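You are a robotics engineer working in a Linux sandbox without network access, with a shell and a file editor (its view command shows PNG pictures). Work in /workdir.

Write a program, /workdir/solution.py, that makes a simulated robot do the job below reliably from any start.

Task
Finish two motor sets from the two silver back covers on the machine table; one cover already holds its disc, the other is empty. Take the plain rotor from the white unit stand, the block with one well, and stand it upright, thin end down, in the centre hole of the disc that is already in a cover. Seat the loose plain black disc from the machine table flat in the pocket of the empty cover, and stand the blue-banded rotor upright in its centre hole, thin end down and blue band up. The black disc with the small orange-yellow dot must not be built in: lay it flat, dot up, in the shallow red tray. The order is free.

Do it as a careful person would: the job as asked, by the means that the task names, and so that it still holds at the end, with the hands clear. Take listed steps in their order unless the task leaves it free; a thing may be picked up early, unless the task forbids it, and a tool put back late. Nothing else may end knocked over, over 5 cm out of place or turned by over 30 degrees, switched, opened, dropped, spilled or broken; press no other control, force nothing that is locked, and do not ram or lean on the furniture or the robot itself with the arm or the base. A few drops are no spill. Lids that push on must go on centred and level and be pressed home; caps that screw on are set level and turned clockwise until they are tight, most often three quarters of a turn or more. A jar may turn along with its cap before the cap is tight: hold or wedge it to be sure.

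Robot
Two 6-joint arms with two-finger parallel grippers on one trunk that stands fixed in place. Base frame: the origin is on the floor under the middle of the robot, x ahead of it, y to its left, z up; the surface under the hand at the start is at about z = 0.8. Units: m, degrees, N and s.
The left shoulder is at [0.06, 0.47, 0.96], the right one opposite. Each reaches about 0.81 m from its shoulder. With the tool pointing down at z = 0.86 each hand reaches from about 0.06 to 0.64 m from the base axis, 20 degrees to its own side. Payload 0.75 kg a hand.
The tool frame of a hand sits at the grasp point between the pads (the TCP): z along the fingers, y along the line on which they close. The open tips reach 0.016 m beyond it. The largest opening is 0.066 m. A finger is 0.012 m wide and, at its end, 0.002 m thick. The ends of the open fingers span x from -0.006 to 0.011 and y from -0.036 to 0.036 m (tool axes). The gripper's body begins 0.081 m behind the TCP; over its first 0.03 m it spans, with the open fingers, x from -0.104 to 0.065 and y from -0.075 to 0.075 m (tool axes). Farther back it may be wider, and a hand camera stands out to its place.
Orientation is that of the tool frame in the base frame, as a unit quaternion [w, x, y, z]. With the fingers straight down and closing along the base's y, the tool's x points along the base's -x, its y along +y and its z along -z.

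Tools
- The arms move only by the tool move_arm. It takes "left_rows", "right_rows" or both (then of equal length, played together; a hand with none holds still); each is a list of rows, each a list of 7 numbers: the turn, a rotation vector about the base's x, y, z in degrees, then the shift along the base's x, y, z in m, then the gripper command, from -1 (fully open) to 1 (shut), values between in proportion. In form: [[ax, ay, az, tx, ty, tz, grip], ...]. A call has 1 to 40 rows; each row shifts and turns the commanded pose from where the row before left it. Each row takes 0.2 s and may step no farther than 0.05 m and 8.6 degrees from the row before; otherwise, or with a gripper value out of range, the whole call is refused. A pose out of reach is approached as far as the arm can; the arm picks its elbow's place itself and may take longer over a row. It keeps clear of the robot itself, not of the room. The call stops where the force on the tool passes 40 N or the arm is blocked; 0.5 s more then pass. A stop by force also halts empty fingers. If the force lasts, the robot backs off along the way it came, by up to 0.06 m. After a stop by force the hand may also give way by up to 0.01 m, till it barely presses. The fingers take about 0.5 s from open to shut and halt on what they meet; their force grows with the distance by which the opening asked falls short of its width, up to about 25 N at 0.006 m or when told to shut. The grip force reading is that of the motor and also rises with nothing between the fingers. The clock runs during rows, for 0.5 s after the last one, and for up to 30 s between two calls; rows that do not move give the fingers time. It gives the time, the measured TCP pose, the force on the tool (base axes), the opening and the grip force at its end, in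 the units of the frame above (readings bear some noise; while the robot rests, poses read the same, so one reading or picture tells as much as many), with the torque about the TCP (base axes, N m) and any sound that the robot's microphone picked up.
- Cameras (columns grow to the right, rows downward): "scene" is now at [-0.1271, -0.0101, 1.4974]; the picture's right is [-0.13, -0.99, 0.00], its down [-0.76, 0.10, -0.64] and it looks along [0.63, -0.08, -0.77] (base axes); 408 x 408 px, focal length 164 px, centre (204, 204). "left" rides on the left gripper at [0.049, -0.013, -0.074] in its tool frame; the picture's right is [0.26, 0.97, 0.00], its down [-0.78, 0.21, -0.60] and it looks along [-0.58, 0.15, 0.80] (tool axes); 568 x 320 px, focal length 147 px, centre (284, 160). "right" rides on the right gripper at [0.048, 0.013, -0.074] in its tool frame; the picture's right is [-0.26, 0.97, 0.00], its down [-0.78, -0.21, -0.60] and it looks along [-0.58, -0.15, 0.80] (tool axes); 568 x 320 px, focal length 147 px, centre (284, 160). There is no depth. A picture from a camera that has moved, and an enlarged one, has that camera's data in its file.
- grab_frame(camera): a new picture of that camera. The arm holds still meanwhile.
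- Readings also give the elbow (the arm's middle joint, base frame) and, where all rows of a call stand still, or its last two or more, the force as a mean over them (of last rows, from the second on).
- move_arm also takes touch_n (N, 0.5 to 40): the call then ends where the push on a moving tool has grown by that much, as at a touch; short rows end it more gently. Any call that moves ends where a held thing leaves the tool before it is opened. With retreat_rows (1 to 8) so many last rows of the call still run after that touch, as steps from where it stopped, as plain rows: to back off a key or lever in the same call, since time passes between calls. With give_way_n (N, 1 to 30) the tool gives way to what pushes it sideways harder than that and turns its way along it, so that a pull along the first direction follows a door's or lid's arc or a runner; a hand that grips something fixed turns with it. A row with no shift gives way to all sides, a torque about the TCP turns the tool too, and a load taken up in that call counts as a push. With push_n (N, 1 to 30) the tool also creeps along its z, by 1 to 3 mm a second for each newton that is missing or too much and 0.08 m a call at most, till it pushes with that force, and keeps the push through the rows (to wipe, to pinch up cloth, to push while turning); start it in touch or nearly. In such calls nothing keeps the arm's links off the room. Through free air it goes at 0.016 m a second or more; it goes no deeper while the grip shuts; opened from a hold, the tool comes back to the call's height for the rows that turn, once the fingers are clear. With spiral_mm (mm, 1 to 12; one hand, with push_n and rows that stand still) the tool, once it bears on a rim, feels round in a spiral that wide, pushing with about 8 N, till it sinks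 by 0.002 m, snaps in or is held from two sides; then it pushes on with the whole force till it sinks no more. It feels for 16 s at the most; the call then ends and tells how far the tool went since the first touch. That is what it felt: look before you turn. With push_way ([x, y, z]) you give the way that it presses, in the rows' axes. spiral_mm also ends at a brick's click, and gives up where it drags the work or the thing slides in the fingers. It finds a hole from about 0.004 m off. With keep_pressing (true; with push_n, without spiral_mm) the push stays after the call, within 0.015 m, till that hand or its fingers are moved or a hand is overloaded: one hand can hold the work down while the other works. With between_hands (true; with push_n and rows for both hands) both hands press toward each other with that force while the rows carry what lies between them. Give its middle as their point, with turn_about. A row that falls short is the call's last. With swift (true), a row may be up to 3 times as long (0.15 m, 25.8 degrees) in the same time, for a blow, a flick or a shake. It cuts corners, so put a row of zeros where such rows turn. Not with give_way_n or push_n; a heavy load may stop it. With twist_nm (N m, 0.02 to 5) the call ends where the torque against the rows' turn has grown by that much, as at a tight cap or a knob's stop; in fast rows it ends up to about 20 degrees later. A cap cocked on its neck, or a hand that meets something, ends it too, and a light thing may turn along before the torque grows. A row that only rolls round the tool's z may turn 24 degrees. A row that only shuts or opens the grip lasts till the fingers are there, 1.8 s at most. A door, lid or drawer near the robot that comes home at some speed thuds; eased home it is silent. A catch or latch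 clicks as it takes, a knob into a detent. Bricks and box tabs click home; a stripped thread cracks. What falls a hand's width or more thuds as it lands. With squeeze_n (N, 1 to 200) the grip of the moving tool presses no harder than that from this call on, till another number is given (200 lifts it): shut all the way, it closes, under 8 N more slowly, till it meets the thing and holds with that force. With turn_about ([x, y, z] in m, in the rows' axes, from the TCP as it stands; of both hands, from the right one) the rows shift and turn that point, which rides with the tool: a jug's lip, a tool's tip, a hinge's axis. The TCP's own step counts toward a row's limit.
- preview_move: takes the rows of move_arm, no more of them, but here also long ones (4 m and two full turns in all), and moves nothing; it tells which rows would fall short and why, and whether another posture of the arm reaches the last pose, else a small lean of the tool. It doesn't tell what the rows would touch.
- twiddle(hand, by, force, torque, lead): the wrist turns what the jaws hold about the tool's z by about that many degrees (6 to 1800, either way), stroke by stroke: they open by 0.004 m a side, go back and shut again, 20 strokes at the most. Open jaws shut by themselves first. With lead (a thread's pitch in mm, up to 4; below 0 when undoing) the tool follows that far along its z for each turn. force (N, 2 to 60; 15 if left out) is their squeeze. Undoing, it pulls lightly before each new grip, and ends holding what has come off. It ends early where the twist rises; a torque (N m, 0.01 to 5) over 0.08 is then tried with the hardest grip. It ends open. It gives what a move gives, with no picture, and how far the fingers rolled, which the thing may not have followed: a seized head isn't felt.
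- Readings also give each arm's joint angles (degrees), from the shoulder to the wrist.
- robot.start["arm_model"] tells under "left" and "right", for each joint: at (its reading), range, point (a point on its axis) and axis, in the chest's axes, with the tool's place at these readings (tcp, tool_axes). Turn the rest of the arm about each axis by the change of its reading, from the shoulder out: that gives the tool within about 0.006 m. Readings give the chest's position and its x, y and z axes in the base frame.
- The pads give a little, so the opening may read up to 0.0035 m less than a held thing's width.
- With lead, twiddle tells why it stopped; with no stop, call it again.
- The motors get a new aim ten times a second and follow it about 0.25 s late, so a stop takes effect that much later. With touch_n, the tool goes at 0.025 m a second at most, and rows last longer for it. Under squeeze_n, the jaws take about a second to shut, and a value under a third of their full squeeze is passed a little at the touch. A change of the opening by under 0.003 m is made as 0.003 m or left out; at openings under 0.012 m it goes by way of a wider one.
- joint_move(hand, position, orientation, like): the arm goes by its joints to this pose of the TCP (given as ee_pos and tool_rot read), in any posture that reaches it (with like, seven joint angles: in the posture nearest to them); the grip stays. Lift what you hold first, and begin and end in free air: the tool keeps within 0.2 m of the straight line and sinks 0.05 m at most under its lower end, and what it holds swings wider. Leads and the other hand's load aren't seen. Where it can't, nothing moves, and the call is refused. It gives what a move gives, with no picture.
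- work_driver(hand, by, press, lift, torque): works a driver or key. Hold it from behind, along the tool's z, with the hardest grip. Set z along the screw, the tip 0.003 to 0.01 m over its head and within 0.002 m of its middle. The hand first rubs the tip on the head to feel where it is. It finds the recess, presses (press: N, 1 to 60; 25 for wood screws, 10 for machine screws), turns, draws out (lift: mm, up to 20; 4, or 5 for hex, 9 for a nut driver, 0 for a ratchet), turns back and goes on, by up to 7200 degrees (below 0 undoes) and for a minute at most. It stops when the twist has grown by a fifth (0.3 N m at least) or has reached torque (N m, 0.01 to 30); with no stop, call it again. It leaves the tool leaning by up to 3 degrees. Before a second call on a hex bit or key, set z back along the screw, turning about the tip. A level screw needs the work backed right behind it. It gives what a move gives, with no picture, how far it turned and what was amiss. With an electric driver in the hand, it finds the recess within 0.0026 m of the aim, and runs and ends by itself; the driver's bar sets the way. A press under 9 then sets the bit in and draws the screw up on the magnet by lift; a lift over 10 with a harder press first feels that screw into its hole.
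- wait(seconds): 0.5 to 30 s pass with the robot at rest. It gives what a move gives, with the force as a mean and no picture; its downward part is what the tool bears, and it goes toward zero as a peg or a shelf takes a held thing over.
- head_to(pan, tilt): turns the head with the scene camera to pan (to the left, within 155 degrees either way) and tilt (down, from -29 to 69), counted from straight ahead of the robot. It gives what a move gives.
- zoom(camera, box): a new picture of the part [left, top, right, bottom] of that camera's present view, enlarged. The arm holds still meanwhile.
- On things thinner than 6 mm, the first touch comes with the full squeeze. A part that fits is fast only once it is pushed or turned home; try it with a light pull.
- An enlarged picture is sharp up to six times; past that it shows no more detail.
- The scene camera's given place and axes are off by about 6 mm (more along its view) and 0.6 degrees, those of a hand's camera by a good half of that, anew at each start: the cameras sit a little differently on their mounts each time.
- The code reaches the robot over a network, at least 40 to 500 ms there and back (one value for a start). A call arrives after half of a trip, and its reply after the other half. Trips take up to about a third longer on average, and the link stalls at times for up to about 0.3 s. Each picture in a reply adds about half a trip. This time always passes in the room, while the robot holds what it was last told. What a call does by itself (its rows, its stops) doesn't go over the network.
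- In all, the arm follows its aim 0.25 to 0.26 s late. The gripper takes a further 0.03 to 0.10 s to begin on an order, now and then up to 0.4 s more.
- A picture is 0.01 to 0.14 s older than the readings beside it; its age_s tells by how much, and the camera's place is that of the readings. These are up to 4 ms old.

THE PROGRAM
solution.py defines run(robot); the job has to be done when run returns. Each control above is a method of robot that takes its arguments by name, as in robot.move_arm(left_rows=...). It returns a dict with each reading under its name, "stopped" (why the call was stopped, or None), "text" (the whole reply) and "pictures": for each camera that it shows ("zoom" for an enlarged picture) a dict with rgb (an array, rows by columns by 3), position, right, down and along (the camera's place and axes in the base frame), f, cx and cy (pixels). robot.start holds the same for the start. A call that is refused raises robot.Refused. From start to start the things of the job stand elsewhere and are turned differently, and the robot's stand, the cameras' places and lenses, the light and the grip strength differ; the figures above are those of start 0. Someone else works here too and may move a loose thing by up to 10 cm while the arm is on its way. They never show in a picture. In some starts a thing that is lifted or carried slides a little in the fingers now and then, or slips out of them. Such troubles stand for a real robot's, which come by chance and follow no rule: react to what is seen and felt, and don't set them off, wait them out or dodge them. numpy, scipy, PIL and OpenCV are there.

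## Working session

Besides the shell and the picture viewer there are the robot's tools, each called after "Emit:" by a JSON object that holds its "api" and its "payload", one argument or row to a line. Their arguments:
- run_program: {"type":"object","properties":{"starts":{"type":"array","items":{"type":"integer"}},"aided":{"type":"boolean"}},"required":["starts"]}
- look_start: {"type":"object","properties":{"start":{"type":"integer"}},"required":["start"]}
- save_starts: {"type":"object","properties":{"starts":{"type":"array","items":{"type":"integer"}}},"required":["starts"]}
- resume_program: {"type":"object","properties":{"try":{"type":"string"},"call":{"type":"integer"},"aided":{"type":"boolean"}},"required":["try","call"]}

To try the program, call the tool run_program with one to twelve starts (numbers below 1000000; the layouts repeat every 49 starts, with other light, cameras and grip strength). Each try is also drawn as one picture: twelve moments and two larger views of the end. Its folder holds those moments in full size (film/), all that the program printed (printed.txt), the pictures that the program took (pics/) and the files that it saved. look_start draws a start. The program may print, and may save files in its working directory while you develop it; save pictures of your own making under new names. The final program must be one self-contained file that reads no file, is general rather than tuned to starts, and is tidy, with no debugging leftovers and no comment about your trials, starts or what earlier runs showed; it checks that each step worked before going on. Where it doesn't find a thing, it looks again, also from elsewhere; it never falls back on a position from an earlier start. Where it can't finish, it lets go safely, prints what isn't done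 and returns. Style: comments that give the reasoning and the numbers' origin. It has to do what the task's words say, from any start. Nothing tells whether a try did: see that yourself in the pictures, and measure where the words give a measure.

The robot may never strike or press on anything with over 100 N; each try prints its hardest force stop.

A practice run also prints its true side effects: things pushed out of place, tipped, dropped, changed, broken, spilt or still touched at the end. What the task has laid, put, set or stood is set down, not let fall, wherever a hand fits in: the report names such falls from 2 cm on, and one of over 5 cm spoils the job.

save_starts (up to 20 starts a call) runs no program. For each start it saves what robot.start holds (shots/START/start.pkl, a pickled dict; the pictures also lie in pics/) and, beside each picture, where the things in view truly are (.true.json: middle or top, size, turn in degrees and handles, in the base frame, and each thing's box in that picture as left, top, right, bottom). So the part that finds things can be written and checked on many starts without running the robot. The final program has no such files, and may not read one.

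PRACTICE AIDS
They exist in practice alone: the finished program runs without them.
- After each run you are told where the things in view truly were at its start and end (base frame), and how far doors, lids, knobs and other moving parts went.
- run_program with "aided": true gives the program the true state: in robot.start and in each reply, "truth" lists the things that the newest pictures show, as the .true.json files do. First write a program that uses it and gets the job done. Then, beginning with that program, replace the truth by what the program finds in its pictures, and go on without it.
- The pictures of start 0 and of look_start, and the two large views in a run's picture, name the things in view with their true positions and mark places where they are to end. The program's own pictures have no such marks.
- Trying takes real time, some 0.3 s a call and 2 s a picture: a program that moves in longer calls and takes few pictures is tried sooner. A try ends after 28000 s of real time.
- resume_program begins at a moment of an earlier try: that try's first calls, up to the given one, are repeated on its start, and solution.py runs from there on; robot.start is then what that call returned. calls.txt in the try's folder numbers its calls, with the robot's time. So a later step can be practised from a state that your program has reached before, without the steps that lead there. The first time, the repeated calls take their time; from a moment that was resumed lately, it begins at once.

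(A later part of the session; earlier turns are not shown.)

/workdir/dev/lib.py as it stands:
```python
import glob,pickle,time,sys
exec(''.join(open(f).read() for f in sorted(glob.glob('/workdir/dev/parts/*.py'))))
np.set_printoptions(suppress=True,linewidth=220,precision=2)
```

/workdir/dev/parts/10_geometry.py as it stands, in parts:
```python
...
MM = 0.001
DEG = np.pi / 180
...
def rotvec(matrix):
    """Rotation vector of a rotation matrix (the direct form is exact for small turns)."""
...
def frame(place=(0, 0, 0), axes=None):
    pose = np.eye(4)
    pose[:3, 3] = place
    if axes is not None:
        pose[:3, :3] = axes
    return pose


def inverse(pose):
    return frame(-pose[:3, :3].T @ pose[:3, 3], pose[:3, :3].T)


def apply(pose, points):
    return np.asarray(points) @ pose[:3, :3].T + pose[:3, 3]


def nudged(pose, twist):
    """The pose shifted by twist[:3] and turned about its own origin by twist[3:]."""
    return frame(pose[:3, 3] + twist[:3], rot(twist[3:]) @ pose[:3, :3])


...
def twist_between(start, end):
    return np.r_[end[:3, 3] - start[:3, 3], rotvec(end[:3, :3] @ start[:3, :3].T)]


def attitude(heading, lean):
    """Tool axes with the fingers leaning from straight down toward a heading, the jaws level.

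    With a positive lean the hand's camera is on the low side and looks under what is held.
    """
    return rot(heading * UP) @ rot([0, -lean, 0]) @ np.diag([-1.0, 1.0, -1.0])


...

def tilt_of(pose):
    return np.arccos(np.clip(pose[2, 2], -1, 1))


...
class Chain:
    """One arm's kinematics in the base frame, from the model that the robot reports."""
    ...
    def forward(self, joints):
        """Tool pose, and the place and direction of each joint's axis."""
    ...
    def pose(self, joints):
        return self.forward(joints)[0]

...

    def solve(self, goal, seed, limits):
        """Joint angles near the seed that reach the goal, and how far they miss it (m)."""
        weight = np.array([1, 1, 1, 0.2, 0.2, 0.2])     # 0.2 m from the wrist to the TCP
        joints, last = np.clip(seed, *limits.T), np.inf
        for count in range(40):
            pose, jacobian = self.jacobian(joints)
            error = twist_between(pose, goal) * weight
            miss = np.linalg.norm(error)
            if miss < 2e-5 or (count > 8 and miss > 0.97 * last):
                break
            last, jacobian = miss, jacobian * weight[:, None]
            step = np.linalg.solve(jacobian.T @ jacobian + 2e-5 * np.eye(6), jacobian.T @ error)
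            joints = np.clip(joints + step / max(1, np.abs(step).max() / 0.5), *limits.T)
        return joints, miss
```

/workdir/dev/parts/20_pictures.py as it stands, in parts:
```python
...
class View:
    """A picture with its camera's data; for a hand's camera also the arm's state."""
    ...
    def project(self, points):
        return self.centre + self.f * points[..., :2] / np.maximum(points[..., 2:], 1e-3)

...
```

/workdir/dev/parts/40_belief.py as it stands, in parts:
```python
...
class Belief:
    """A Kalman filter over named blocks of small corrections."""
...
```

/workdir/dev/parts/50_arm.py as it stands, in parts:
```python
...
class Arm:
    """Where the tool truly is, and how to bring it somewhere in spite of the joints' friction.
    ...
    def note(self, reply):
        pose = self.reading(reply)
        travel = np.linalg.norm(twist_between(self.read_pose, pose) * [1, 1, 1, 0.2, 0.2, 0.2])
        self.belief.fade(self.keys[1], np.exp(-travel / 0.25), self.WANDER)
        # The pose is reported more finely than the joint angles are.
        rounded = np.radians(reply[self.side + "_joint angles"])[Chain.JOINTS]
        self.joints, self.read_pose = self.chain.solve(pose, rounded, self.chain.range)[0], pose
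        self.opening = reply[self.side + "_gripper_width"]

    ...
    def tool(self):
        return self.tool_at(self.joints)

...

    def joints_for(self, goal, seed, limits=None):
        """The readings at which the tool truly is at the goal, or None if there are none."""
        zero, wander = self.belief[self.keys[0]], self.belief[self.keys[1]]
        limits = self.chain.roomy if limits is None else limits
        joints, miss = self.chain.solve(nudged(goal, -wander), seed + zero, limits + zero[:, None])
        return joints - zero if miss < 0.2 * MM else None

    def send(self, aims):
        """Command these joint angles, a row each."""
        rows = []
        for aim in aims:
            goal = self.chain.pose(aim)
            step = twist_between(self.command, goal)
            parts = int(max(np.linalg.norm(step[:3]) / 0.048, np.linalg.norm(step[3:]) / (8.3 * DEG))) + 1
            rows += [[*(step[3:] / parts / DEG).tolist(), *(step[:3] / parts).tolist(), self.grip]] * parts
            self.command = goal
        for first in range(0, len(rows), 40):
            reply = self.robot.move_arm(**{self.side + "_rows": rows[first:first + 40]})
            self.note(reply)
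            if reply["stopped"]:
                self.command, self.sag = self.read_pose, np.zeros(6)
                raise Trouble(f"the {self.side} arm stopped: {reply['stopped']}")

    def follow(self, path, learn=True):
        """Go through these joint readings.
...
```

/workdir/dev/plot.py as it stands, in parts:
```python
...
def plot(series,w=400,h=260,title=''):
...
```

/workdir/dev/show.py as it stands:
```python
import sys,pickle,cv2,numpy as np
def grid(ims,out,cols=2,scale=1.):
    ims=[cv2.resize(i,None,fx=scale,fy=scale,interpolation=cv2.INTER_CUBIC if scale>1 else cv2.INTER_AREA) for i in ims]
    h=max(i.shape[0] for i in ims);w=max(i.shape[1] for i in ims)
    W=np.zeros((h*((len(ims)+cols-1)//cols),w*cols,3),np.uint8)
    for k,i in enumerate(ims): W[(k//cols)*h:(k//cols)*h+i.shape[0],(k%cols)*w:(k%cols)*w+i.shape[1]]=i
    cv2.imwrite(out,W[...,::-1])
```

View /tmp/a.png

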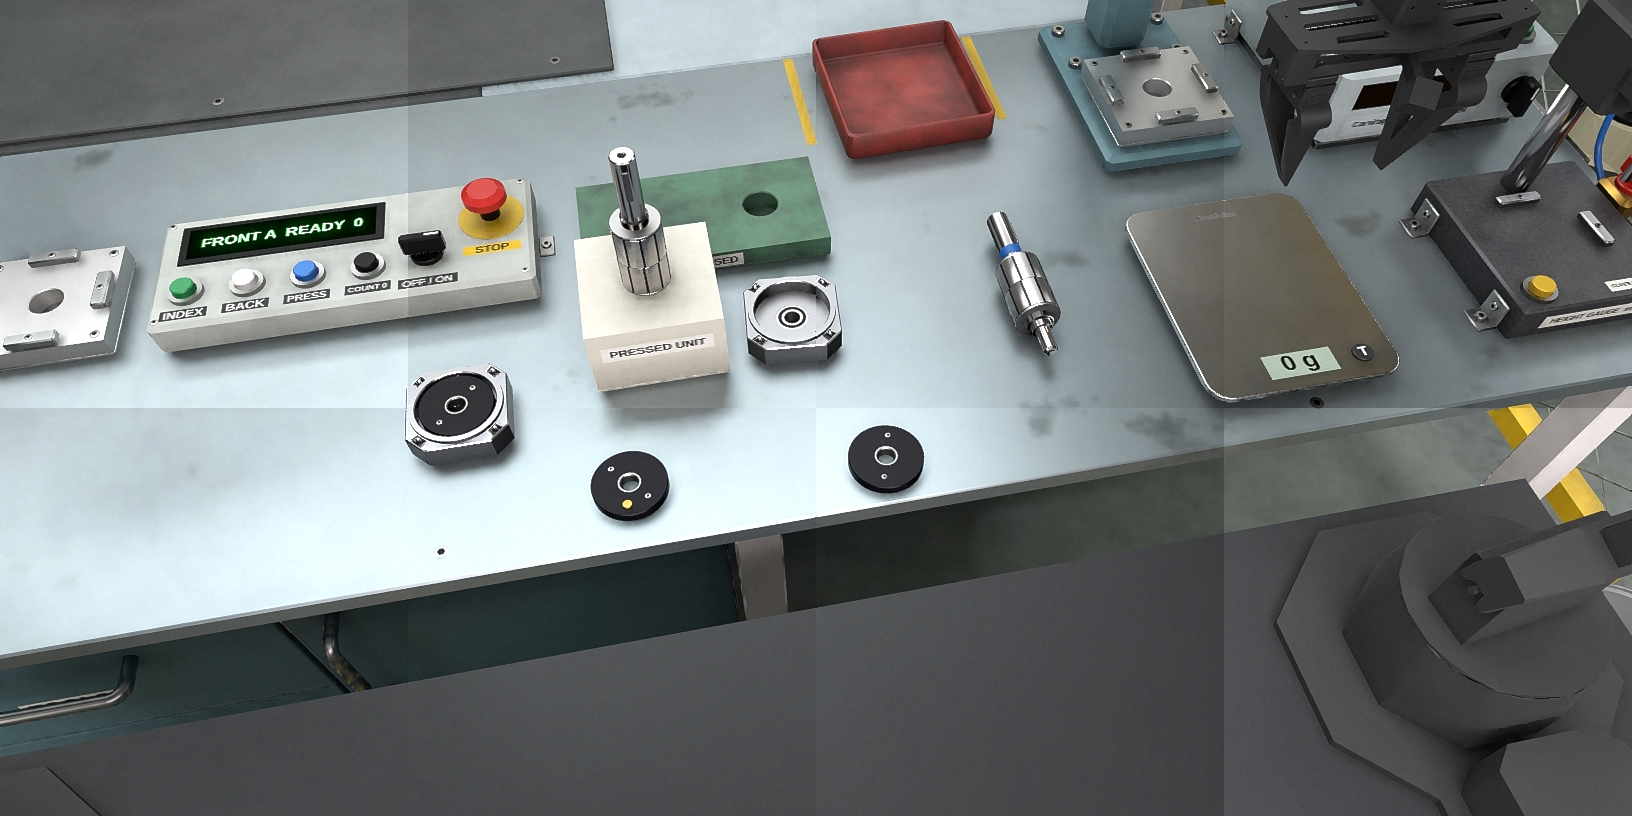

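```bash
cd /workdir/dev; cat plot.py; python3 - <<'E'
import pickle,numpy as np
np.set_printoptions(suppress=True,linewidth=200,precision=2)
D=pickle.load(open('../runs/008_start3/data.pkl','rb'))['log']
q0=np.degrees(D[5][1])
for j in (1,2,4,5):
    print('joint',j)
    for (jj,qc,qr,qi,tq) in D:
        if jj==j: print('%.2f'%(np.degrees(qc)-q0)[j], np.degrees(qc-qi), np.degrees(qr-qi)[j].round(2), tq[j].round(2))
E
```

```text
import numpy as np,cv2
def plot(series,w=400,h=260,title=''):
    im=np.full((h,w,3),255,np.uint8)
    xs=np.concatenate([s[0] for s in series]);ys=np.concatenate([s[1] for s in series])
    x0,x1,y0,y1=xs.min(),xs.max()+1e-9,ys.min(),ys.max()+1e-9
    for k,(x,y) in enumerate(series):
        P=np.stack([30+(np.array(x)-x0)/(x1-x0)*(w-40),h-20-(np.array(y)-y0)/(y1-y0)*(h-40)],1).astype(np.int32)
        c=[(255,0,0),(0,0,255),(0,150,0),(200,0,200),(0,150,150),(100,100,100)][k%6]
        cv2.polylines(im,[P],False,c)
        for p in P: cv2.circle(im,tuple(p.tolist()),2,c)
    cv2.putText(im,f'{title} x {x0:.2f}..{x1:.2f} y {y0:.2f}..{y1:.2f}',(3,12),0,.4,(0,0,0))
    return im
joint 1
2.50 [-0.01  0.96 -0.42 -0.39  0.28  0.4 ] 0.01 -2.78
2.00 [ 0.03  0.46 -0.49 -0.4   0.36  0.45] 0.01 -0.1
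1.50 [ 0.05 -0.05 -0.5  -0.41  0.38  0.47] -0.0 -0.81
1.00 [ 0.06 -0.55 -0.45 -0.49  0.12  0.41] 0.0 1.87
0.50 [ 0.1  -1.04 -0.42 -0.5   0.08  0.45] 0.01 1.85
0.00 [ 0.11 -1.37 -0.42 -0.43  0.13  0.58] -0.02 1.43
-0.50 [ 0.1  -1.23 -0.41 -0.36  0.2   0.17] 0.02 0.28
-1.00 [ 0.1  -1.35 -0.48 -0.23  0.22  0.16] 0.0 1.31
-1.50 [ 0.07 -1.29 -0.45 -0.24  0.25  0.02] -0.04 0.42
-2.00 [ 0.1  -1.46 -0.52 -0.18  0.2   0.14] 0.09 1.8
-2.50 [ 0.15 -1.55 -0.46 -0.25  0.26  0.15] -0.0 2.4
-2.00 [ 0.11 -1.05 -0.39 -0.24  0.18  0.1 ] 0.0 0.78
-1.50 [ 0.09 -0.51 -0.44 -0.42  0.38  0.04] 0.04 0.46
-1.00 [ 0.1   0.01 -0.46 -0.42  0.38  0.05] -0.04 -0.5
-0.50 [ 0.1   0.48 -0.44 -0.42  0.39  0.05] -0.07 -0.38
0.00 [ 0.13  0.65 -0.5  -0.44  0.4   0.06] 0.0 0.03
0.50 [ 0.1   0.65 -0.37 -0.35  0.27 -0.01] -0.1 -0.94
1.00 [ 0.13  0.78 -0.45 -0.43  0.26  0.17] -0.07 -1.59
1.50 [ 0.17  1.   -0.5  -0.53  0.36  0.2 ] 0.05 -2.75
2.00 [ 0.13  0.67 -0.44 -0.45  0.24  0.1 ] -0.08 -1.2
2.50 [ 0.16  0.79 -0.54 -0.46  0.37  0.13] 0.04 -1.29
0.00 [ 0.14 -1.48 -0.49 -0.23  0.27 -0.09] -0.03 2.09
joint 2
1.50 [ 0.14 -1.24  0.02 -0.49  0.36 -0.02] -0.01 -5.4
1.20 [ 0.12 -1.21 -0.32 -0.41  0.33  0.28] -0.04 -3.63
0.90 [ 0.14 -1.21 -0.64 -0.58  0.29  0.38] -0.06 -0.7
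0.60 [ 0.14 -1.17 -0.92 -0.41  0.3   0.31] -0.05 2.01
0.30 [ 0.15 -1.16 -0.92 -0.5   0.13  0.36] 0.06 -0.72
0.00 [ 0.1  -1.11 -0.8  -0.39  0.25  0.29] -0.03 3.79
-0.30 [ 0.11 -1.09 -0.88 -0.23  0.08  0.24] -0.01 3.16
-0.60 [ 0.14 -1.07 -1.   -0.27  0.12  0.29] -0.02 2.29
-0.90 [ 0.14 -1.03 -1.04 -0.26  0.19  0.28] -0.06 3.33
-1.20 [ 0.11 -1.05 -0.94 -0.28  0.08  0.18] 0.04 3.01
-1.50 [ 0.08 -1.02 -0.77 -0.22  0.05  0.14] 0.1 2.33
-1.20 [ 0.09 -0.99 -0.46 -0.3   0.15  0.18] 0.01 -2.71
-0.90 [ 0.12 -0.96 -0.18 -0.3   0.14  0.1 ] 0.1 -4.47
-0.60 [ 0.09 -0.88 -0.08 -0.41  0.3   0.12] 0.0 -4.92
-0.30 [ 0.14 -0.91  0.11 -0.51  0.23  0.2 ] -0.02 -5.21
0.00 [ 0.08 -0.83 -0.02 -0.35  0.28  0.19] -0.04 -4.7
0.30 [ 0.08 -0.87  0.04 -0.36  0.19  0.16] 0.02 -4.8
0.60 [ 0.1  -0.82 -0.   -0.32  0.23  0.16] -0.02 -4.93
0.90 [ 0.07 -0.79 -0.19 -0.33  0.33  0.13] -0.01 -4.98
1.20 [ 0.08 -0.78 -0.18 -0.33  0.24  0.11] -0.01 -4.42
1.50 [ 0.06 -0.75 -0.15 -0.26  0.32  0.17] -0.07 -3.57
0.00 [ 0.07 -0.67 -1.22 -0.45  0.38  0.19] -0.14 3.84
joint 4
3.00 [ 0.04 -0.42 -0.48 -0.25  0.48  0.12] 0.0 -0.84
2.40 [ 0.04 -0.38 -0.54 -0.37 -0.06  0.17] 0.06 -0.39
1.80 [ 0.05 -0.39 -0.53 -0.53 -0.    0.28] 0.02 0.06
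1.20 [ 0.1  -0.35 -0.5  -0.49 -0.21  0.31] 0.01 0.43
0.60 [ 0.04 -0.37 -0.45 -0.49 -0.21  0.17] -0.08 -0.37
0.00 [ 0.11 -0.29 -0.59 -0.55  0.24  0.41] 0.17 -0.41
-0.60 [ 0.08 -0.31 -0.54 -0.28 -0.11  0.27] 0.12 0.36
-1.20 [ 0.1  -0.32 -0.53 -0.43 -0.04  0.28] 0.08 -0.63
-1.80 [ 0.11 -0.37 -0.45 -0.54  0.09  0.36] -0.08 -0.94
-2.40 [ 0.07 -0.32 -0.47 -0.4  -0.21  0.26] -0.08 -0.04
-3.00 [ 0.1  -0.32 -0.5  -0.55 -0.1   0.28] 0.02 -0.41
-2.40 [ 0.1  -0.34 -0.46 -0.55  0.47  0.28] -0.11 -1.6
-1.80 [ 0.12 -0.28 -0.6  -0.48  0.63  0.23] 0.15 -1.28
-1.20 [ 0.09 -0.3  -0.55 -0.48  0.47  0.17] -0.01 -0.28
-0.60 [ 0.09 -0.34 -0.49 -0.38  0.27  0.21] -0.0 -0.24
0.00 [ 0.12 -0.25 -0.55 -0.49  0.27  0.28] 0.09 0.63
0.60 [ 0.09 -0.24 -0.52 -0.37  0.06  0.17] -0.02 0.43
1.20 [ 0.12 -0.22 -0.54 -0.39  0.66  0.32] -0.02 -2.32
1.80 [ 0.13 -0.17 -0.62 -0.49  0.71  0.38] 0.03 -1.29
2.40 [ 0.1  -0.24 -0.55 -0.33  0.64  0.24] -0.04 -1.42
3.00 [ 0.12 -0.28 -0.5  -0.42  0.65  0.27] -0.02 -1.15
0.00 [ 0.08 -0.22 -0.52 -0.42 -0.29  0.33] 0.03 1.2
joint 5
3.00 [ 0.07 -0.16 -0.64 -0.38  0.49  0.3 ] 0.0 -0.09
2.40 [ 0.11 -0.15 -0.67 -0.44  0.52  0.13] 0.03 0.0
1.80 [ 0.08 -0.16 -0.64 -0.4   0.46  0.07] -0.03 0.03
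1.20 [ 0.06 -0.19 -0.61 -0.34  0.4  -0.1 ] -0.0 0.03
0.60 [ 0.1  -0.18 -0.6  -0.46  0.39  0.12] 0.12 0.01
0.00 [ 0.1  -0.2  -0.54 -0.42  0.32  0.12] -0.08 -0.0
-0.60 [ 0.13 -0.19 -0.55 -0.49  0.33 -0.05] 0.05 -0.0
-1.20 [ 0.08 -0.15 -0.62 -0.44  0.42  0.23] -0.17 0.05
-1.80 [ 0.11 -0.15 -0.62 -0.52  0.41  0.17] 0.06 -0.01
-2.40 [ 0.11 -0.16 -0.6  -0.48  0.37  0.17] -0.03 0.0
-3.00 [ 0.14 -0.14 -0.62 -0.6   0.38  0.38] 0.18 0.02
-2.40 [ 0.08 -0.19 -0.53 -0.25  0.27  0.19] -0.11 0.02
-1.80 [ 0.09 -0.09 -0.67 -0.34  0.34  0.58] -0.12 -0.06
-1.20 [ 0.1  -0.1  -0.64 -0.24  0.57  0.17] -0.13 -0.05
-0.60 [ 0.13 -0.11 -0.57 -0.42  0.33  0.61] 0.01 -0.1
0.00 [ 0.09 -0.07 -0.59 -0.31  0.2   0.18] -0.02 0.03
0.60 [ 0.12 -0.11 -0.53 -0.27  0.17  0.43] 0.13 0.01
1.20 [ 0.14 -0.13 -0.45 -0.48  0.08  0.52] 0.12 0.02
1.80 [ 0.07 -0.12 -0.44 -0.09  0.09  0.41] 0.01 0.03
2.40 [ 0.07 -0.09 -0.49 -0.43  0.13  0.56] -0.04 0.02
3.00 [ 0.11 -0.09 -0.5  -0.14  0.2   0.25] 0.15 -0.01
0.00 [ 0.06 -0.09 -0.46 -0.57  0.16  0.36] -0.04 -0.0
```

```bash
cd /workdir/dev; python3 - <<'E'
import pickle,numpy as np
np.set_printoptions(suppress=True,linewidth=200,precision=2)
D=pickle.load(open('../runs/008_start3/data.pkl','rb'))['log']
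q0=np.degrees(D[5][1])
for j in (1,2,3,4,5):
    print('joint',j)
    for (jj,qc,qr,qi,tq) in D:
        if jj==j: print('%5.2f'%(np.degrees(qc)-q0)[j], np.degrees(qc-qr))
D=pickle.load(open('../runs/009_start1/data.pkl','rb'))
print({k:v for k,v in D['start']['pictures']['right'].items() if k!='rgb'});print(D['start']['text'])
E
```

```text
joint 1
 2.50 [-0.    0.95 -0.38 -0.53  0.28  0.4 ]
 2.00 [ 0.1   0.45 -0.38 -0.53  0.28  0.5 ]
 1.50 [ 0.1  -0.05 -0.38 -0.53  0.28  0.5 ]
 1.00 [ 0.1  -0.55 -0.38 -0.53  0.08  0.5 ]
 0.50 [ 0.1  -1.05 -0.38 -0.43  0.08  0.5 ]
 0.00 [ 0.1  -1.35 -0.38 -0.33  0.08  0.5 ]
-0.50 [ 0.1  -1.25 -0.38 -0.43  0.18  0.1 ]
-1.00 [ 0.1  -1.35 -0.38 -0.23  0.18  0.1 ]
-1.50 [ 0.1  -1.25 -0.48 -0.33  0.18  0.1 ]
-2.00 [ 0.1  -1.55 -0.48 -0.23  0.18  0.1 ]
-2.50 [ 0.1  -1.55 -0.48 -0.23  0.18  0.1 ]
-2.00 [ 0.1  -1.05 -0.38 -0.33  0.18  0.1 ]
-1.50 [ 0.1  -0.55 -0.48 -0.53  0.38  0.1 ]
-1.00 [ 0.1   0.05 -0.48 -0.53  0.38  0.1 ]
-0.50 [ 0.1   0.55 -0.48 -0.43  0.38  0.1 ]
 0.00 [ 0.1   0.65 -0.48 -0.43  0.28  0.1 ]
 0.50 [ 0.1   0.75 -0.48 -0.43  0.28  0.1 ]
 1.00 [ 0.1   0.85 -0.48 -0.43  0.28  0.  ]
 1.50 [ 0.1   0.95 -0.48 -0.43  0.28  0.  ]
 2.00 [ 0.1   0.75 -0.48 -0.43  0.38  0.  ]
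 2.50 [ 0.1   0.75 -0.48 -0.43  0.38  0.  ]
 0.00 [ 0.1  -1.45 -0.48 -0.23  0.28 -0.1 ]
joint 2
 1.50 [ 0.1  -1.25  0.02 -0.43  0.28 -0.1 ]
 1.20 [ 0.1  -1.25 -0.28 -0.43  0.28  0.3 ]
 0.90 [ 0.1  -1.25 -0.58 -0.53  0.18  0.3 ]
 0.60 [ 0.1  -1.15 -0.88 -0.43  0.18  0.3 ]
 0.30 [ 0.1  -1.15 -0.98 -0.43  0.18  0.3 ]
 0.00 [ 0.1  -1.15 -0.78 -0.43  0.18  0.3 ]
-0.30 [ 0.1  -1.05 -0.88 -0.23  0.08  0.2 ]
-0.60 [ 0.1  -1.05 -0.98 -0.23  0.08  0.2 ]
-0.90 [ 0.1  -1.05 -0.98 -0.23  0.08  0.2 ]
-1.20 [ 0.1  -1.05 -0.98 -0.33  0.08  0.2 ]
-1.50 [ 0.1  -0.95 -0.88 -0.33  0.08  0.2 ]
-1.20 [ 0.1  -0.95 -0.48 -0.43  0.18  0.2 ]
-0.90 [ 0.1  -0.95 -0.28 -0.23  0.18  0.2 ]
-0.60 [ 0.1  -0.95 -0.08 -0.43  0.18  0.2 ]
-0.30 [ 0.1  -0.85  0.12 -0.43  0.28  0.1 ]
 0.00 [ 0.1  -0.85  0.02 -0.43  0.28  0.1 ]
 0.30 [ 0.1  -0.85  0.02 -0.33  0.28  0.1 ]
 0.60 [ 0.1  -0.85  0.02 -0.33  0.28  0.1 ]
 0.90 [ 0.1  -0.75 -0.18 -0.33  0.28  0.1 ]
 1.20 [ 0.1  -0.75 -0.18 -0.33  0.28  0.1 ]
 1.50 [ 0.1  -0.75 -0.08 -0.33  0.28  0.1 ]
 0.00 [ 0.1  -0.75 -1.08 -0.43  0.28  0.1 ]
joint 3
 3.00 [ 0.1  -0.75 -0.88 -0.23  0.18  0.3 ]
 2.40 [ 0.1  -0.65 -0.88 -0.23  0.18  0.2 ]
 1.80 [ 0.1  -0.65 -0.78 -0.33  0.28  0.1 ]
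 1.20 [ 0.1  -0.65 -0.78 -0.33  0.38 -0.1 ]
 0.60 [ 0.1  -0.65 -0.78 -0.93  0.38  0.4 ]
 0.00 [ 0.1  -0.65 -0.78 -0.63  0.38  0.3 ]
-0.60 [ 0.1  -0.55 -0.68 -0.23  0.38 -0.1 ]
-1.20 [ 0.1  -0.55 -0.58 -0.53  0.18  0.1 ]
-1.80 [ 0.1  -0.55 -0.58 -0.43  0.18  0.2 ]
-2.40 [ 0.1  -0.55 -0.58 -0.63  0.18  0.3 ]
-3.00 [ 0.1  -0.55 -0.48 -0.33  0.18  0.2 ]
-2.40 [ 0.1  -0.55 -0.48  0.17  0.18  0.2 ]
-1.80 [ 0.1  -0.55 -0.48 -0.23  0.18  0.3 ]
-1.20 [ 0.1  -0.55 -0.48 -0.43  0.18  0.3 ]
-0.60 [ 0.1  -0.45 -0.48  0.07  0.18  0.3 ]
 0.00 [ 0.1  -0.45 -0.48 -0.13  0.18  0.1 ]
 0.60 [ 0.1  -0.45 -0.48 -0.33  0.18  0.3 ]
 1.20 [ 0.1  -0.45 -0.48  0.17  0.18  0.3 ]
 1.80 [-0.   -0.45 -0.48 -0.03  0.18  0.1 ]
 2.40 [-0.   -0.45 -0.48 -0.33  0.28  0.3 ]
 3.00 [ 0.1  -0.45 -0.48 -0.33  0.28  0.4 ]
 0.00 [ 0.1  -0.45 -0.48 -0.43  0.38  0.2 ]
joint 4
 3.00 [ 0.1  -0.35 -0.48 -0.33  0.48  0.2 ]
 2.40 [ 0.1  -0.35 -0.48 -0.43 -0.12  0.3 ]
 1.80 [ 0.1  -0.35 -0.48 -0.53 -0.02  0.3 ]
 1.20 [ 0.1  -0.35 -0.48 -0.43 -0.22  0.3 ]
 0.60 [ 0.1  -0.35 -0.48 -0.53 -0.12  0.3 ]
 0.00 [ 0.1  -0.35 -0.48 -0.53  0.08  0.3 ]
-0.60 [ 0.1  -0.35 -0.48 -0.33 -0.22  0.3 ]
-1.20 [ 0.1  -0.35 -0.48 -0.43 -0.12  0.3 ]
-1.80 [ 0.1  -0.35 -0.48 -0.53  0.18  0.3 ]
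-2.40 [ 0.1  -0.35 -0.48 -0.43 -0.12  0.3 ]
-3.00 [ 0.1  -0.35 -0.48 -0.53 -0.12  0.3 ]
-2.40 [ 0.1  -0.25 -0.58 -0.53  0.58  0.3 ]
-1.80 [ 0.1  -0.25 -0.58 -0.53  0.48  0.3 ]
-1.20 [ 0.1  -0.25 -0.58 -0.53  0.48  0.3 ]
-0.60 [ 0.1  -0.25 -0.58 -0.43  0.28  0.3 ]
 0.00 [ 0.1  -0.25 -0.48 -0.43  0.18  0.3 ]
 0.60 [ 0.1  -0.25 -0.48 -0.43  0.08  0.3 ]
 1.20 [ 0.1  -0.25 -0.48 -0.43  0.68  0.3 ]
 1.80 [ 0.1  -0.25 -0.58 -0.43  0.68  0.2 ]
 2.40 [ 0.1  -0.25 -0.58 -0.43  0.68  0.2 ]
 3.00 [ 0.1  -0.25 -0.58 -0.33  0.68  0.2 ]
 0.00 [ 0.1  -0.15 -0.58 -0.43 -0.32  0.3 ]
joint 5
 3.00 [ 0.1  -0.15 -0.58 -0.43  0.38  0.3 ]
 2.40 [ 0.1  -0.15 -0.58 -0.43  0.38  0.1 ]
 1.80 [ 0.1  -0.15 -0.58 -0.43  0.38  0.1 ]
 1.20 [ 0.1  -0.15 -0.58 -0.43  0.38 -0.1 ]
 0.60 [ 0.1  -0.15 -0.58 -0.43  0.38  0.  ]
 0.00 [ 0.1  -0.15 -0.58 -0.43  0.38  0.2 ]
-0.60 [ 0.1  -0.15 -0.58 -0.43  0.38 -0.1 ]
-1.20 [ 0.1  -0.15 -0.58 -0.53  0.38  0.4 ]
-1.80 [ 0.1  -0.15 -0.58 -0.53  0.38  0.1 ]
-2.40 [ 0.1  -0.15 -0.58 -0.53  0.38  0.2 ]
-3.00 [ 0.1  -0.15 -0.58 -0.53  0.38  0.2 ]
-2.40 [ 0.1  -0.15 -0.58 -0.33  0.38  0.3 ]
-1.80 [ 0.1  -0.15 -0.58 -0.43  0.18  0.7 ]
-1.20 [ 0.1  -0.15 -0.58 -0.33  0.48  0.3 ]
-0.60 [ 0.1  -0.15 -0.58 -0.43  0.28  0.6 ]
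 0.00 [ 0.1  -0.15 -0.48 -0.43  0.08  0.2 ]
 0.60 [ 0.1  -0.15 -0.48 -0.23  0.08  0.3 ]
 1.20 [ 0.1  -0.15 -0.48 -0.43  0.08  0.4 ]
 1.80 [ 0.1  -0.15 -0.48 -0.13  0.08  0.4 ]
 2.40 [ 0.1  -0.15 -0.48 -0.43  0.08  0.6 ]
 3.00 [ 0.1  -0.05 -0.48 -0.03  0.08  0.1 ]
 0.00 [ 0.1  -0.15 -0.48 -0.63  0.08  0.4 ]
{'position': array([ 0.35, -0.29,  1.13]), 'right': array([ 0.25,  0.97, -0.  ]), 'down': array([ 0.78, -0.2 ,  0.59]), 'along': array([ 0.57, -0.15, -0.81]), 'f': 147.1, 'cx': 284.0, 'cy': 160.0, 'age_s': 0.05}
clock: 0.0
left_ee_pos: [0.3691, 0.6587, 0.9957]
left_tool_rot: [-0.016, 0.0, 1.0, -0.008]
left_ft_force: [0.1, 0.1, 1.2]
left_wrist_torque: [-0.02, 0.02, 0.01]
left_gripper_width: 0.066
left_gripper_force: 0.0
left_joint angles: [-31.3, 3.1, 0.0, 98.7, -0.2, 80.3, -31.3]
left_elbow: [0.1251, 0.509, 1.2559]
right_ee_pos: [0.3943, -0.2994, 1.0586]
right_tool_rot: [-0.004, -0.001, 1.0, -0.002]
right_ft_force: [-1.0, -0.3, -0.2]
right_wrist_torque: [0.01, -0.02, 0.0]
right_gripper_width: 0.066
right_gripper_force: 0.0
right_joint angles: [27.0, 3.4, 0.0, 86.2, 0.1, 91.0, 26.8]
right_elbow: [0.1289, -0.4351, 1.2558]
chest position: [-0.0, -0.0001, 0.96]
chest axes: [[1.0, 0.0, 0.0], [0.0, 1.0, 0.0], [0.0, 0.0, 1.0]]
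head pan, tilt: [-11.2, 56.3]
```

```bash
cd /workdir/dev; python3 - <<'E'
from lib import *
for run in ('005_start6','005_start20'):
    DD=pickle.load(open(f'../runs/{run}/data.pkl','rb'));S=DD['start']
    D=DD['data'] if 'data' in DD else None
    print(DD.keys(), type(D))
    C=Chain(S,'right');E=[];M=[]
    for d in (D.values() if isinstance(D,dict) else D):
        T=frame(d['p'],d['R']);e=twist_between(C.pose(d['q']),T)/np.repeat([MM,DEG],3);E.append(e)
        m=inverse(T)@View(d['pic']).read_pose;M.append(np.r_[m[:3,3]/MM,rotvec(m[:3,:3])/DEG])
    E=np.array(E);print(E.mean(0),E.std(0),abs(E).max(0));print(np.mean(M,0),np.std(M,0))
    print(repr(d['pic']['position'].tolist()),d['pic']['right'].tolist())
E
```

```text
dict_keys(['marks', 'data', 'start']) <class 'list'>
[ 0.05 -0.11 -0.18 -0.01  0.01  0.  ] [0.23 0.27 0.26 0.04 0.06 0.06] [0.5  0.52 0.72 0.12 0.13 0.12]
[ 48.76  12.92 -73.99 -25.68 -33.36 100.81] [0.27 0.26 0.29 0.07 0.06 0.04]
[0.2303, -0.0877, 0.9449] [0.2492, 0.9683, -0.0173]
dict_keys(['marks', 'data', 'start']) <class 'list'>
[ 0.16 -0.17 -0.08 -0.01  0.   -0.  ] [0.24 0.21 0.27 0.05 0.04 0.05] [0.54 0.59 0.63 0.11 0.07 0.11]
[ 48.5   13.08 -73.86 -25.62 -33.3  100.83] [0.27 0.21 0.34 0.1  0.07 0.04]
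[0.2319, -0.0871, 0.9453] [0.2532, 0.9672, -0.0192]
```

```bash
cd /workdir/dev; python3 - <<'E'
s=open('parts/50_arm.py').read()
a=s.index("        # The pose is reported more finely");b=s.index("        self.opening = reply")
s=s[:a]+'''        # The joints are reported to 0.1 degrees, which is a millimetre at the tool; the pose,
        # good to 0.1 mm and 0.07 degrees, supplies the finer part.
        rounded = np.radians(reply[self.side + "_joint angles"])[Chain.JOINTS]
        rough, jacobian = self.chain.jacobian(rounded)
        spread = np.diag(np.repeat([0.1 * MM, 0.07 * DEG], 3) ** 2) / (0.03 * DEG) ** 2
        self.joints = rounded + jacobian.T @ np.linalg.solve(jacobian @ jacobian.T + spread,
                                                             twist_between(rough, pose))
        self.read_pose = pose
'''+s[b:]
open('parts/50_arm.py','w').write(s)
E
cat > ../solution.py <<'E'
import sys; sys.path.insert(0,'/workdir/dev')
from lib import *
def glide(a,goal):
    q=a.joints_for(goal,a.joints)
    n=int(max(np.abs(q-a.joints).max()/(4*DEG),np.linalg.norm(goal[:3,3]-a.tool[:3,3])/.025))+1
    q0=a.joints
    a.follow([q0+(q-q0)*k/n for k in range(1,n+1)])
def run(robot):
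    B=Belief()
    L,R=Arm(robot,B,'left'),Arm(robot,B,'right')
    for a,s in ((L,1),(R,-1)): glide(a,frame((.33,s*.44,1.04),attitude(0,0)))
    r=robot.grab_frame(camera='scene');v=View(r['pictures']['scene'])
    c=v.project(apply(inverse(v.read_pose),np.array([[x,y,.8] for x in (.22,.85) for y in (-.5,.42)])))
    lo=np.floor(c.min(0));n=np.ceil((c.max(0)-lo)/68).astype(int);tiles=[]
    for j in range(n[1]):
        for i in range(n[0]):
            l,t=(lo+68*np.array([i,j])).tolist()
            z=robot.zoom(camera='scene',box=[l,t,l+68,t+68]);tiles.append(z['pictures']['zoom'])
    goal=frame((.45,-.15,.95),attitude(.6,.7))
    glide(R,goal);glide(R,goal);R.note(robot.wait(seconds=10))
    q0=R.chain.solve(R.command,R.joints,R.chain.range)[0];log=[]
    for j,st,n1 in ((0,.06,10),(1,.12,18),(2,.1,13),(4,.12,10)):
        for k in list(range(0,n1))+list(range(n1,-n1,-1))+[0]:
            if j==1 and abs(k)<5 and k!=0: continue
            qc=q0.copy();qc[j]+=k*st*DEG
            R.send([qc]);log.append((j,qc,R.joints))
    pickle.dump(dict(tiles=tiles,n=n,pic=r['pictures']['scene'],truth=r.get('truth'),start=robot.start,log=log),open('data.pkl','wb'))
E
```

```text
(no output)
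```

Emit:
{"api": "run_program", "payload": {
  "starts": [2,9],
  "aided": true
}}

```text
start 2: the program ran to its end; ended at 175 s after 157 calls; force stops 0; side effects: none; picture: runs/010_start2/film.png
truly, at the start (base frame, m): rotor middle [0.527, 0.015, 0.912], turned -90.0 degrees; inertia disc bore top [0.465, 0.18, 0.798], turned -102.0 degrees; inertia disc middle [0.361, -0.124, 0.804], turned -177.0 degrees; back cover pocket top [0.493, -0.156, 0.813], turned -45.0 degrees; blue banded rotor middle [0.505, -0.303, 0.82], turned -90.0 degrees; inertia disc bore top [0.361, -0.124, 0.785], turned 6.0 degrees; test disc middle [0.386, 0.077, 0.806], turned -63.0 degrees; red reject tray top [0.76, -0.339, 0.803], turned -2.0 degrees; back cover middle [0.493, -0.156, 0.812], turned -43.0 degrees; bench scale middle [0.46, -0.5, 0.809], turned -90.0 degrees; white unit stand middle [0.527, 0.015, 0.834], turned -90.0 degrees; bench scale tare button middle [0.374, -0.555, 0.819], slid to -0.0 (shut 0.0, open 0.002); top drawer middle [0.486, 0.576, 0.637], slid to 0.0 (shut 0.0, open 0.34); green rack middle [0.645, -0.04, 0.811], turned -90.0 degrees
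truly, at the end (base frame, m): rotor middle [0.527, 0.015, 0.912], turned -90.0 degrees; inertia disc bore top [0.465, 0.18, 0.798], turned -102.0 degrees; inertia disc middle [0.361, -0.124, 0.804], turned -177.0 degrees; back cover pocket top [0.493, -0.156, 0.813], turned -45.0 degrees; blue banded rotor middle [0.505, -0.303, 0.82], turned -90.0 degrees; inertia disc bore top [0.361, -0.124, 0.785], turned 6.0 degrees; test disc middle [0.386, 0.077, 0.806], turned -63.0 degrees; red reject tray top [0.76, -0.339, 0.803], turned -2.0 degrees; back cover middle [0.493, -0.156, 0.812], turned -43.0 degrees; white unit stand middle [0.527, 0.015, 0.834], turned -90.0 degrees; green rack middle [0.645, -0.04, 0.811], turned -90.0 degrees; inertia disc middle [0.465, 0.18, 0.817], turned -90.0 degrees; back cover middle [0.465, 0.18, 0.812], turned -90.0 degrees; red emergency stop middle [0.665, 0.145, 0.858], slid to 0.0 (shut 0.0, open 0.008); bench scale middle [0.46, -0.5, 0.809], turned -90.0 degrees; red reject tray middle [0.76, -0.339, 0.815], turned -2.0 degrees
truly, parts that move: bench scale tare button slides from 0 (shut) to 2 (open) mm: -0 at the start, -0 to -0 on the way, -0 at the end; top drawer slides from 0 (shut) to 340 (open) mm: 0 at the start, 0 to 0 on the way, 0 at the end; press power switch turns from 0 (shut) to 90 (open) degrees: 90 at the start, 90 to 90 on the way, 90 at the end; gauge measure button slides from 0 (shut) to 4 (open) mm: -0 at the start, -0 to -0 on the way, -0 at the end; gauge probe slides from 0 (shut) to 60 (open) mm: -0 at the start, -0 to -0 on the way, -0 at the end; arbor press ram slides from 0 (shut) to 39 (open) mm: 0 at the start, 0 to 0 on the way, 0 at the end; index button slides from 0 (shut) to 4 (open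) mm: -0 at the start, -0 to -0 on the way, -0 at the end; back button slides from 0 (shut) to 4 (open) mm: -0 at the start, -0 to -0 on the way, -0 at the end

start 9: the program ran to its end; ended at 213 s after 159 calls; force stops 0; side effects: none; picture: runs/010_start9/film.png
truly, at the start (base frame, m): rotor middle [0.477, 0.065, 0.912], turned -90.0 degrees; inertia disc bore top [0.415, 0.23, 0.798], turned -102.0 degrees; inertia disc middle [0.308, -0.199, 0.804], turned 55.0 degrees; back cover pocket top [0.442, -0.096, 0.813], turned -82.0 degrees; blue banded rotor middle [0.455, -0.253, 0.82], turned -90.0 degrees; inertia disc bore top [0.308, -0.199, 0.785], turned -122.0 degrees; test disc middle [0.333, 0.06, 0.806], turned 46.0 degrees; red reject tray top [0.732, -0.225, 0.803], turned 103.0 degrees; back cover middle [0.442, -0.096, 0.812], turned -80.0 degrees; bench scale middle [0.41, -0.45, 0.809], turned -90.0 degrees; bench scale tare button middle [0.324, -0.505, 0.819], slid to -0.0 (shut 0.0, open 0.002); white unit stand middle [0.477, 0.065, 0.834], turned -90.0 degrees; green rack middle [0.595, 0.01, 0.811], turned -90.0 degrees; arbor press ram middle [0.66, -0.45, 1.123], slid to 0.0 (shut 0.0, open 0.039); top drawer middle [0.436, 0.626, 0.637], slid to 0.0 (shut 0.0, open 0.34); red reject tray middle [0.732, -0.225, 0.815], turned 103.0 degrees
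truly, at the end (base frame, m): rotor middle [0.477, 0.065, 0.912], turned -90.0 degrees; inertia disc bore top [0.415, 0.23, 0.798], turned -102.0 degrees; inertia disc middle [0.308, -0.199, 0.804], turned 55.0 degrees; back cover pocket top [0.442, -0.096, 0.813], turned -82.0 degrees; blue banded rotor middle [0.455, -0.253, 0.82], turned -90.0 degrees; inertia disc bore top [0.308, -0.199, 0.785], turned -122.0 degrees; test disc middle [0.333, 0.06, 0.806], turned 46.0 degrees; red reject tray top [0.732, -0.225, 0.803], turned 103.0 degrees; back cover middle [0.442, -0.096, 0.812], turned -80.0 degrees; white unit stand middle [0.477, 0.065, 0.834], turned -90.0 degrees; green rack middle [0.595, 0.01, 0.811], turned -90.0 degrees; red reject tray middle [0.732, -0.225, 0.815], turned 103.0 degrees; inertia disc middle [0.415, 0.23, 0.817], turned -90.0 degrees; back cover middle [0.415, 0.23, 0.812], turned -90.0 degrees; bench scale middle [0.41, -0.45, 0.809], turned -90.0 degrees; press power switch middle [0.576, 0.25, 0.844], turned to 90.0 degrees (shut 0.0, open 90.0)
truly, parts that move: bench scale tare button slides from 0 (shut) to 2 (open) mm: -0 at the start, -0 to -0 on the way, -0 at the end; arbor press ram slides from 0 (shut) to 39 (open) mm: 0 at the start, 0 to 0 on the way, 0 at the end; top drawer slides from 0 (shut) to 340 (open) mm: 0 at the start, 0 to 0 on the way, 0 at the end; press power switch turns from 0 (shut) to 90 (open) degrees: 90 at the start, 90 to 90 on the way, 90 at the end; gauge measure button slides from 0 (shut) to 4 (open) mm: -0 at the start, -0 to -0 on the way, -0 at the end; gauge probe slides from 0 (shut) to 60 (open) mm: -0 at the start, -0 to -0 on the way, -0 at the end; index button slides from 0 (shut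) to 4 (open) mm: -0 at the start, -0 to -0 on the way, -0 at the end; back button slides from 0 (shut) to 4 (open) mm: -0 at the start, -0 to -0 on the way, -0 at the end
```

```bash
cd /workdir/dev; python3 - <<'E'
from lib import *
from plot import plot
from show import grid
ims=[]
for run in ('010_start2','010_start9'):
    log=pickle.load(open(f'../runs/{run}/data.pkl','rb'))['log']
    for j in (0,1,2,4):
        c=np.array([l[1][j] for l in log if l[0]==j])/DEG;q=np.array([l[2][j] for l in log if l[0]==j])/DEG
        ims.append(plot([(c-c[0],q-c[0])],w=380,h=330,title=f'j{j}'))
grid(ims,'/tmp/a.png',4)
E
```

```text
(no output)
```

View /tmp/a.png

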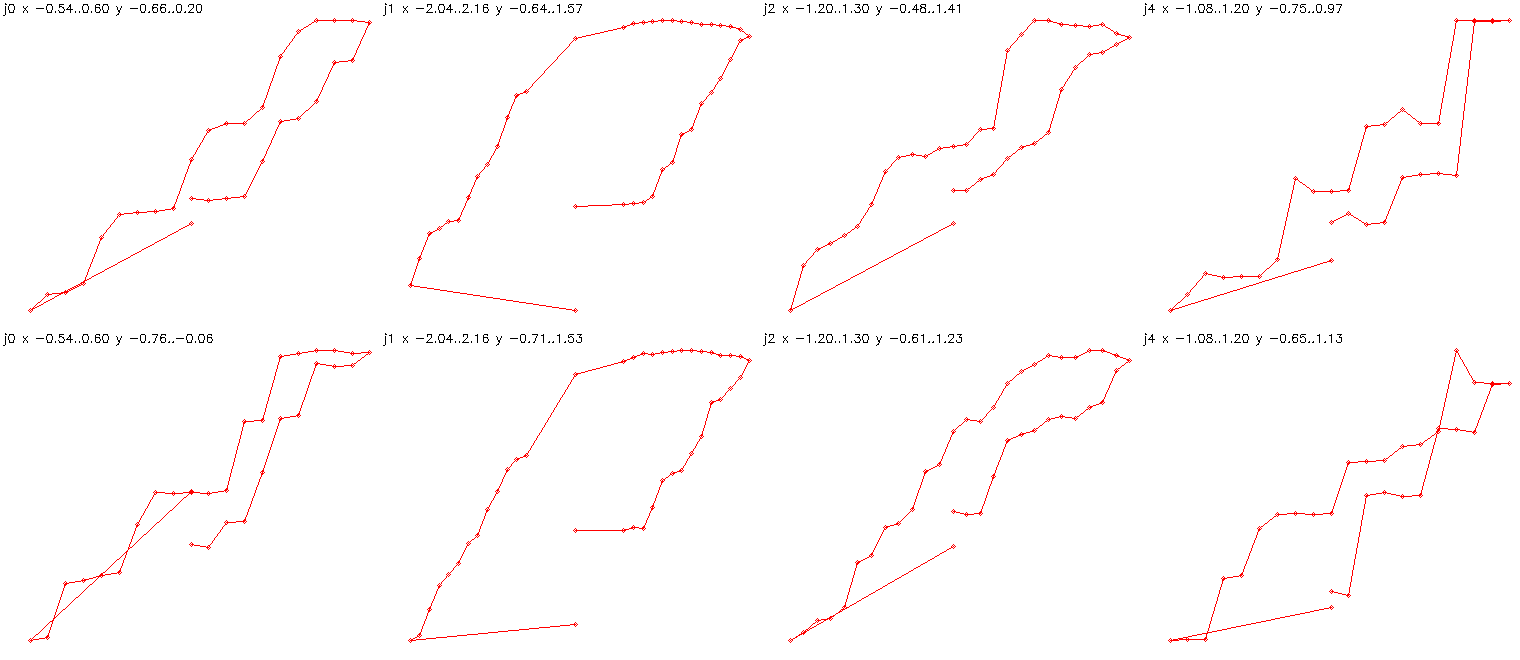

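```bash
cd /workdir/dev; python3 - <<'E'
s=open('parts/10_geometry.py').read()
a=s.index("    def solve(self, goal, seed, limits):")
s=s[:a]+'''    def solve(self, goal):
        """Joint angles for a tool pose, elbow up and wrist bent forward; None if out of reach.

        The wrist's three axes meet in a point, so each joint in turn has one thing to aim.
        """
        shoulder, elbow, wrist = self.points[[1, 2, 4]]
        target = apply(goal @ inverse(self.tool), wrist) - shoulder
        upper, fore = np.linalg.norm([elbow - shoulder, wrist - elbow], axis=1)
        cos_bend = (target @ target - upper ** 2 - fore ** 2) / (2 * upper * fore)
        if abs(cos_bend) > 1:
            return None
        joints = self.at.copy()
        joints[2] += np.arccos(cos_bend) - angle_about(self.axes[2], elbow - shoulder, wrist - elbow)
        for i, column in ((0, None), (1, None), (3, 2), (4, 2), (5, 0)):
            pose, points, axes = self.forward(joints)
            now, wanted = (points[4] - shoulder, target) if i < 2 else (pose[:3, column], goal[:3, column])
            joints[i] += angle_about(axes[i], now, wanted)
        return (joints + np.pi) % (2 * np.pi) - np.pi


'''
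s=s.replace('''def tilt_of(pose):''','''def angle_about(axis, start, end):
    """The turn about an axis that brings one direction nearest to another."""
    return np.arctan2(np.linalg.det([axis, start, end]), start @ end - (axis @ start) * (axis @ end))


def tilt_of(pose):''')
open('parts/10_geometry.py','w').write(s)

s=open('parts/50_arm.py').read()
a=s.index("    def joints_for(");b=s.index("    def send(")
s=s[:a]+'''    def joints_for(self, goal, leeway=0.0):
        """The readings at which the tool truly is at the goal, or None if there are none."""
        joints = self.chain.solve(nudged(goal, -self.belief[self.keys[1]]))
        if joints is None:
            return None
        joints = joints - self.belief[self.keys[0]]
        low, high = self.chain.roomy.T
        return joints if ((joints > low - leeway) & (joints < high + leeway)).all() else None

'''+s[b:]
open('parts/50_arm.py','w').write(s)
E
python3 - <<'E'
import sys;sys.path.insert(0,'/workdir/dev')
from lib import *
rng=np.random.default_rng(0)
for st in (0,6,11):
  S=pickle.load(open(f'/workdir/shots/{st}/start.pkl','rb'))
  for side in ('left','right'):
    C=Chain(S,side);E=[];t=time.time()
    for k in range(200):
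        q=rng.uniform([-1,-.3,.45,-2.4,.3,-2.9],[1,.9,2,2.4,2,2.9]);T=C.pose(q);q2=C.solve(T)
        E.append(np.r_[abs(q2-q).max()/DEG,np.linalg.norm(C.pose(q2)[:3,3]-T[:3,3])/MM])
    print(np.percentile(E,[50,90,100],axis=0).T,(time.time()-t)/200)
E
```

```text
[[0.06 0.09 0.13]
 [0.29 0.41 0.46]] 0.0006236112117767333
[[0.07 0.12 0.25]
 [0.14 0.2  0.23]] 0.0006288635730743408
[[0.06 0.09 0.18]
 [0.24 0.41 0.46]] 0.0006179523468017578
[[0.06 0.08 0.16]
 [0.21 0.34 0.37]] 0.0006223106384277343
[[0.06 0.09 0.18]
 [0.17 0.26 0.27]] 0.0006142020225524903
[[0.06 0.1  0.2 ]
 [0.29 0.42 0.48]] 0.0006293332576751708
```

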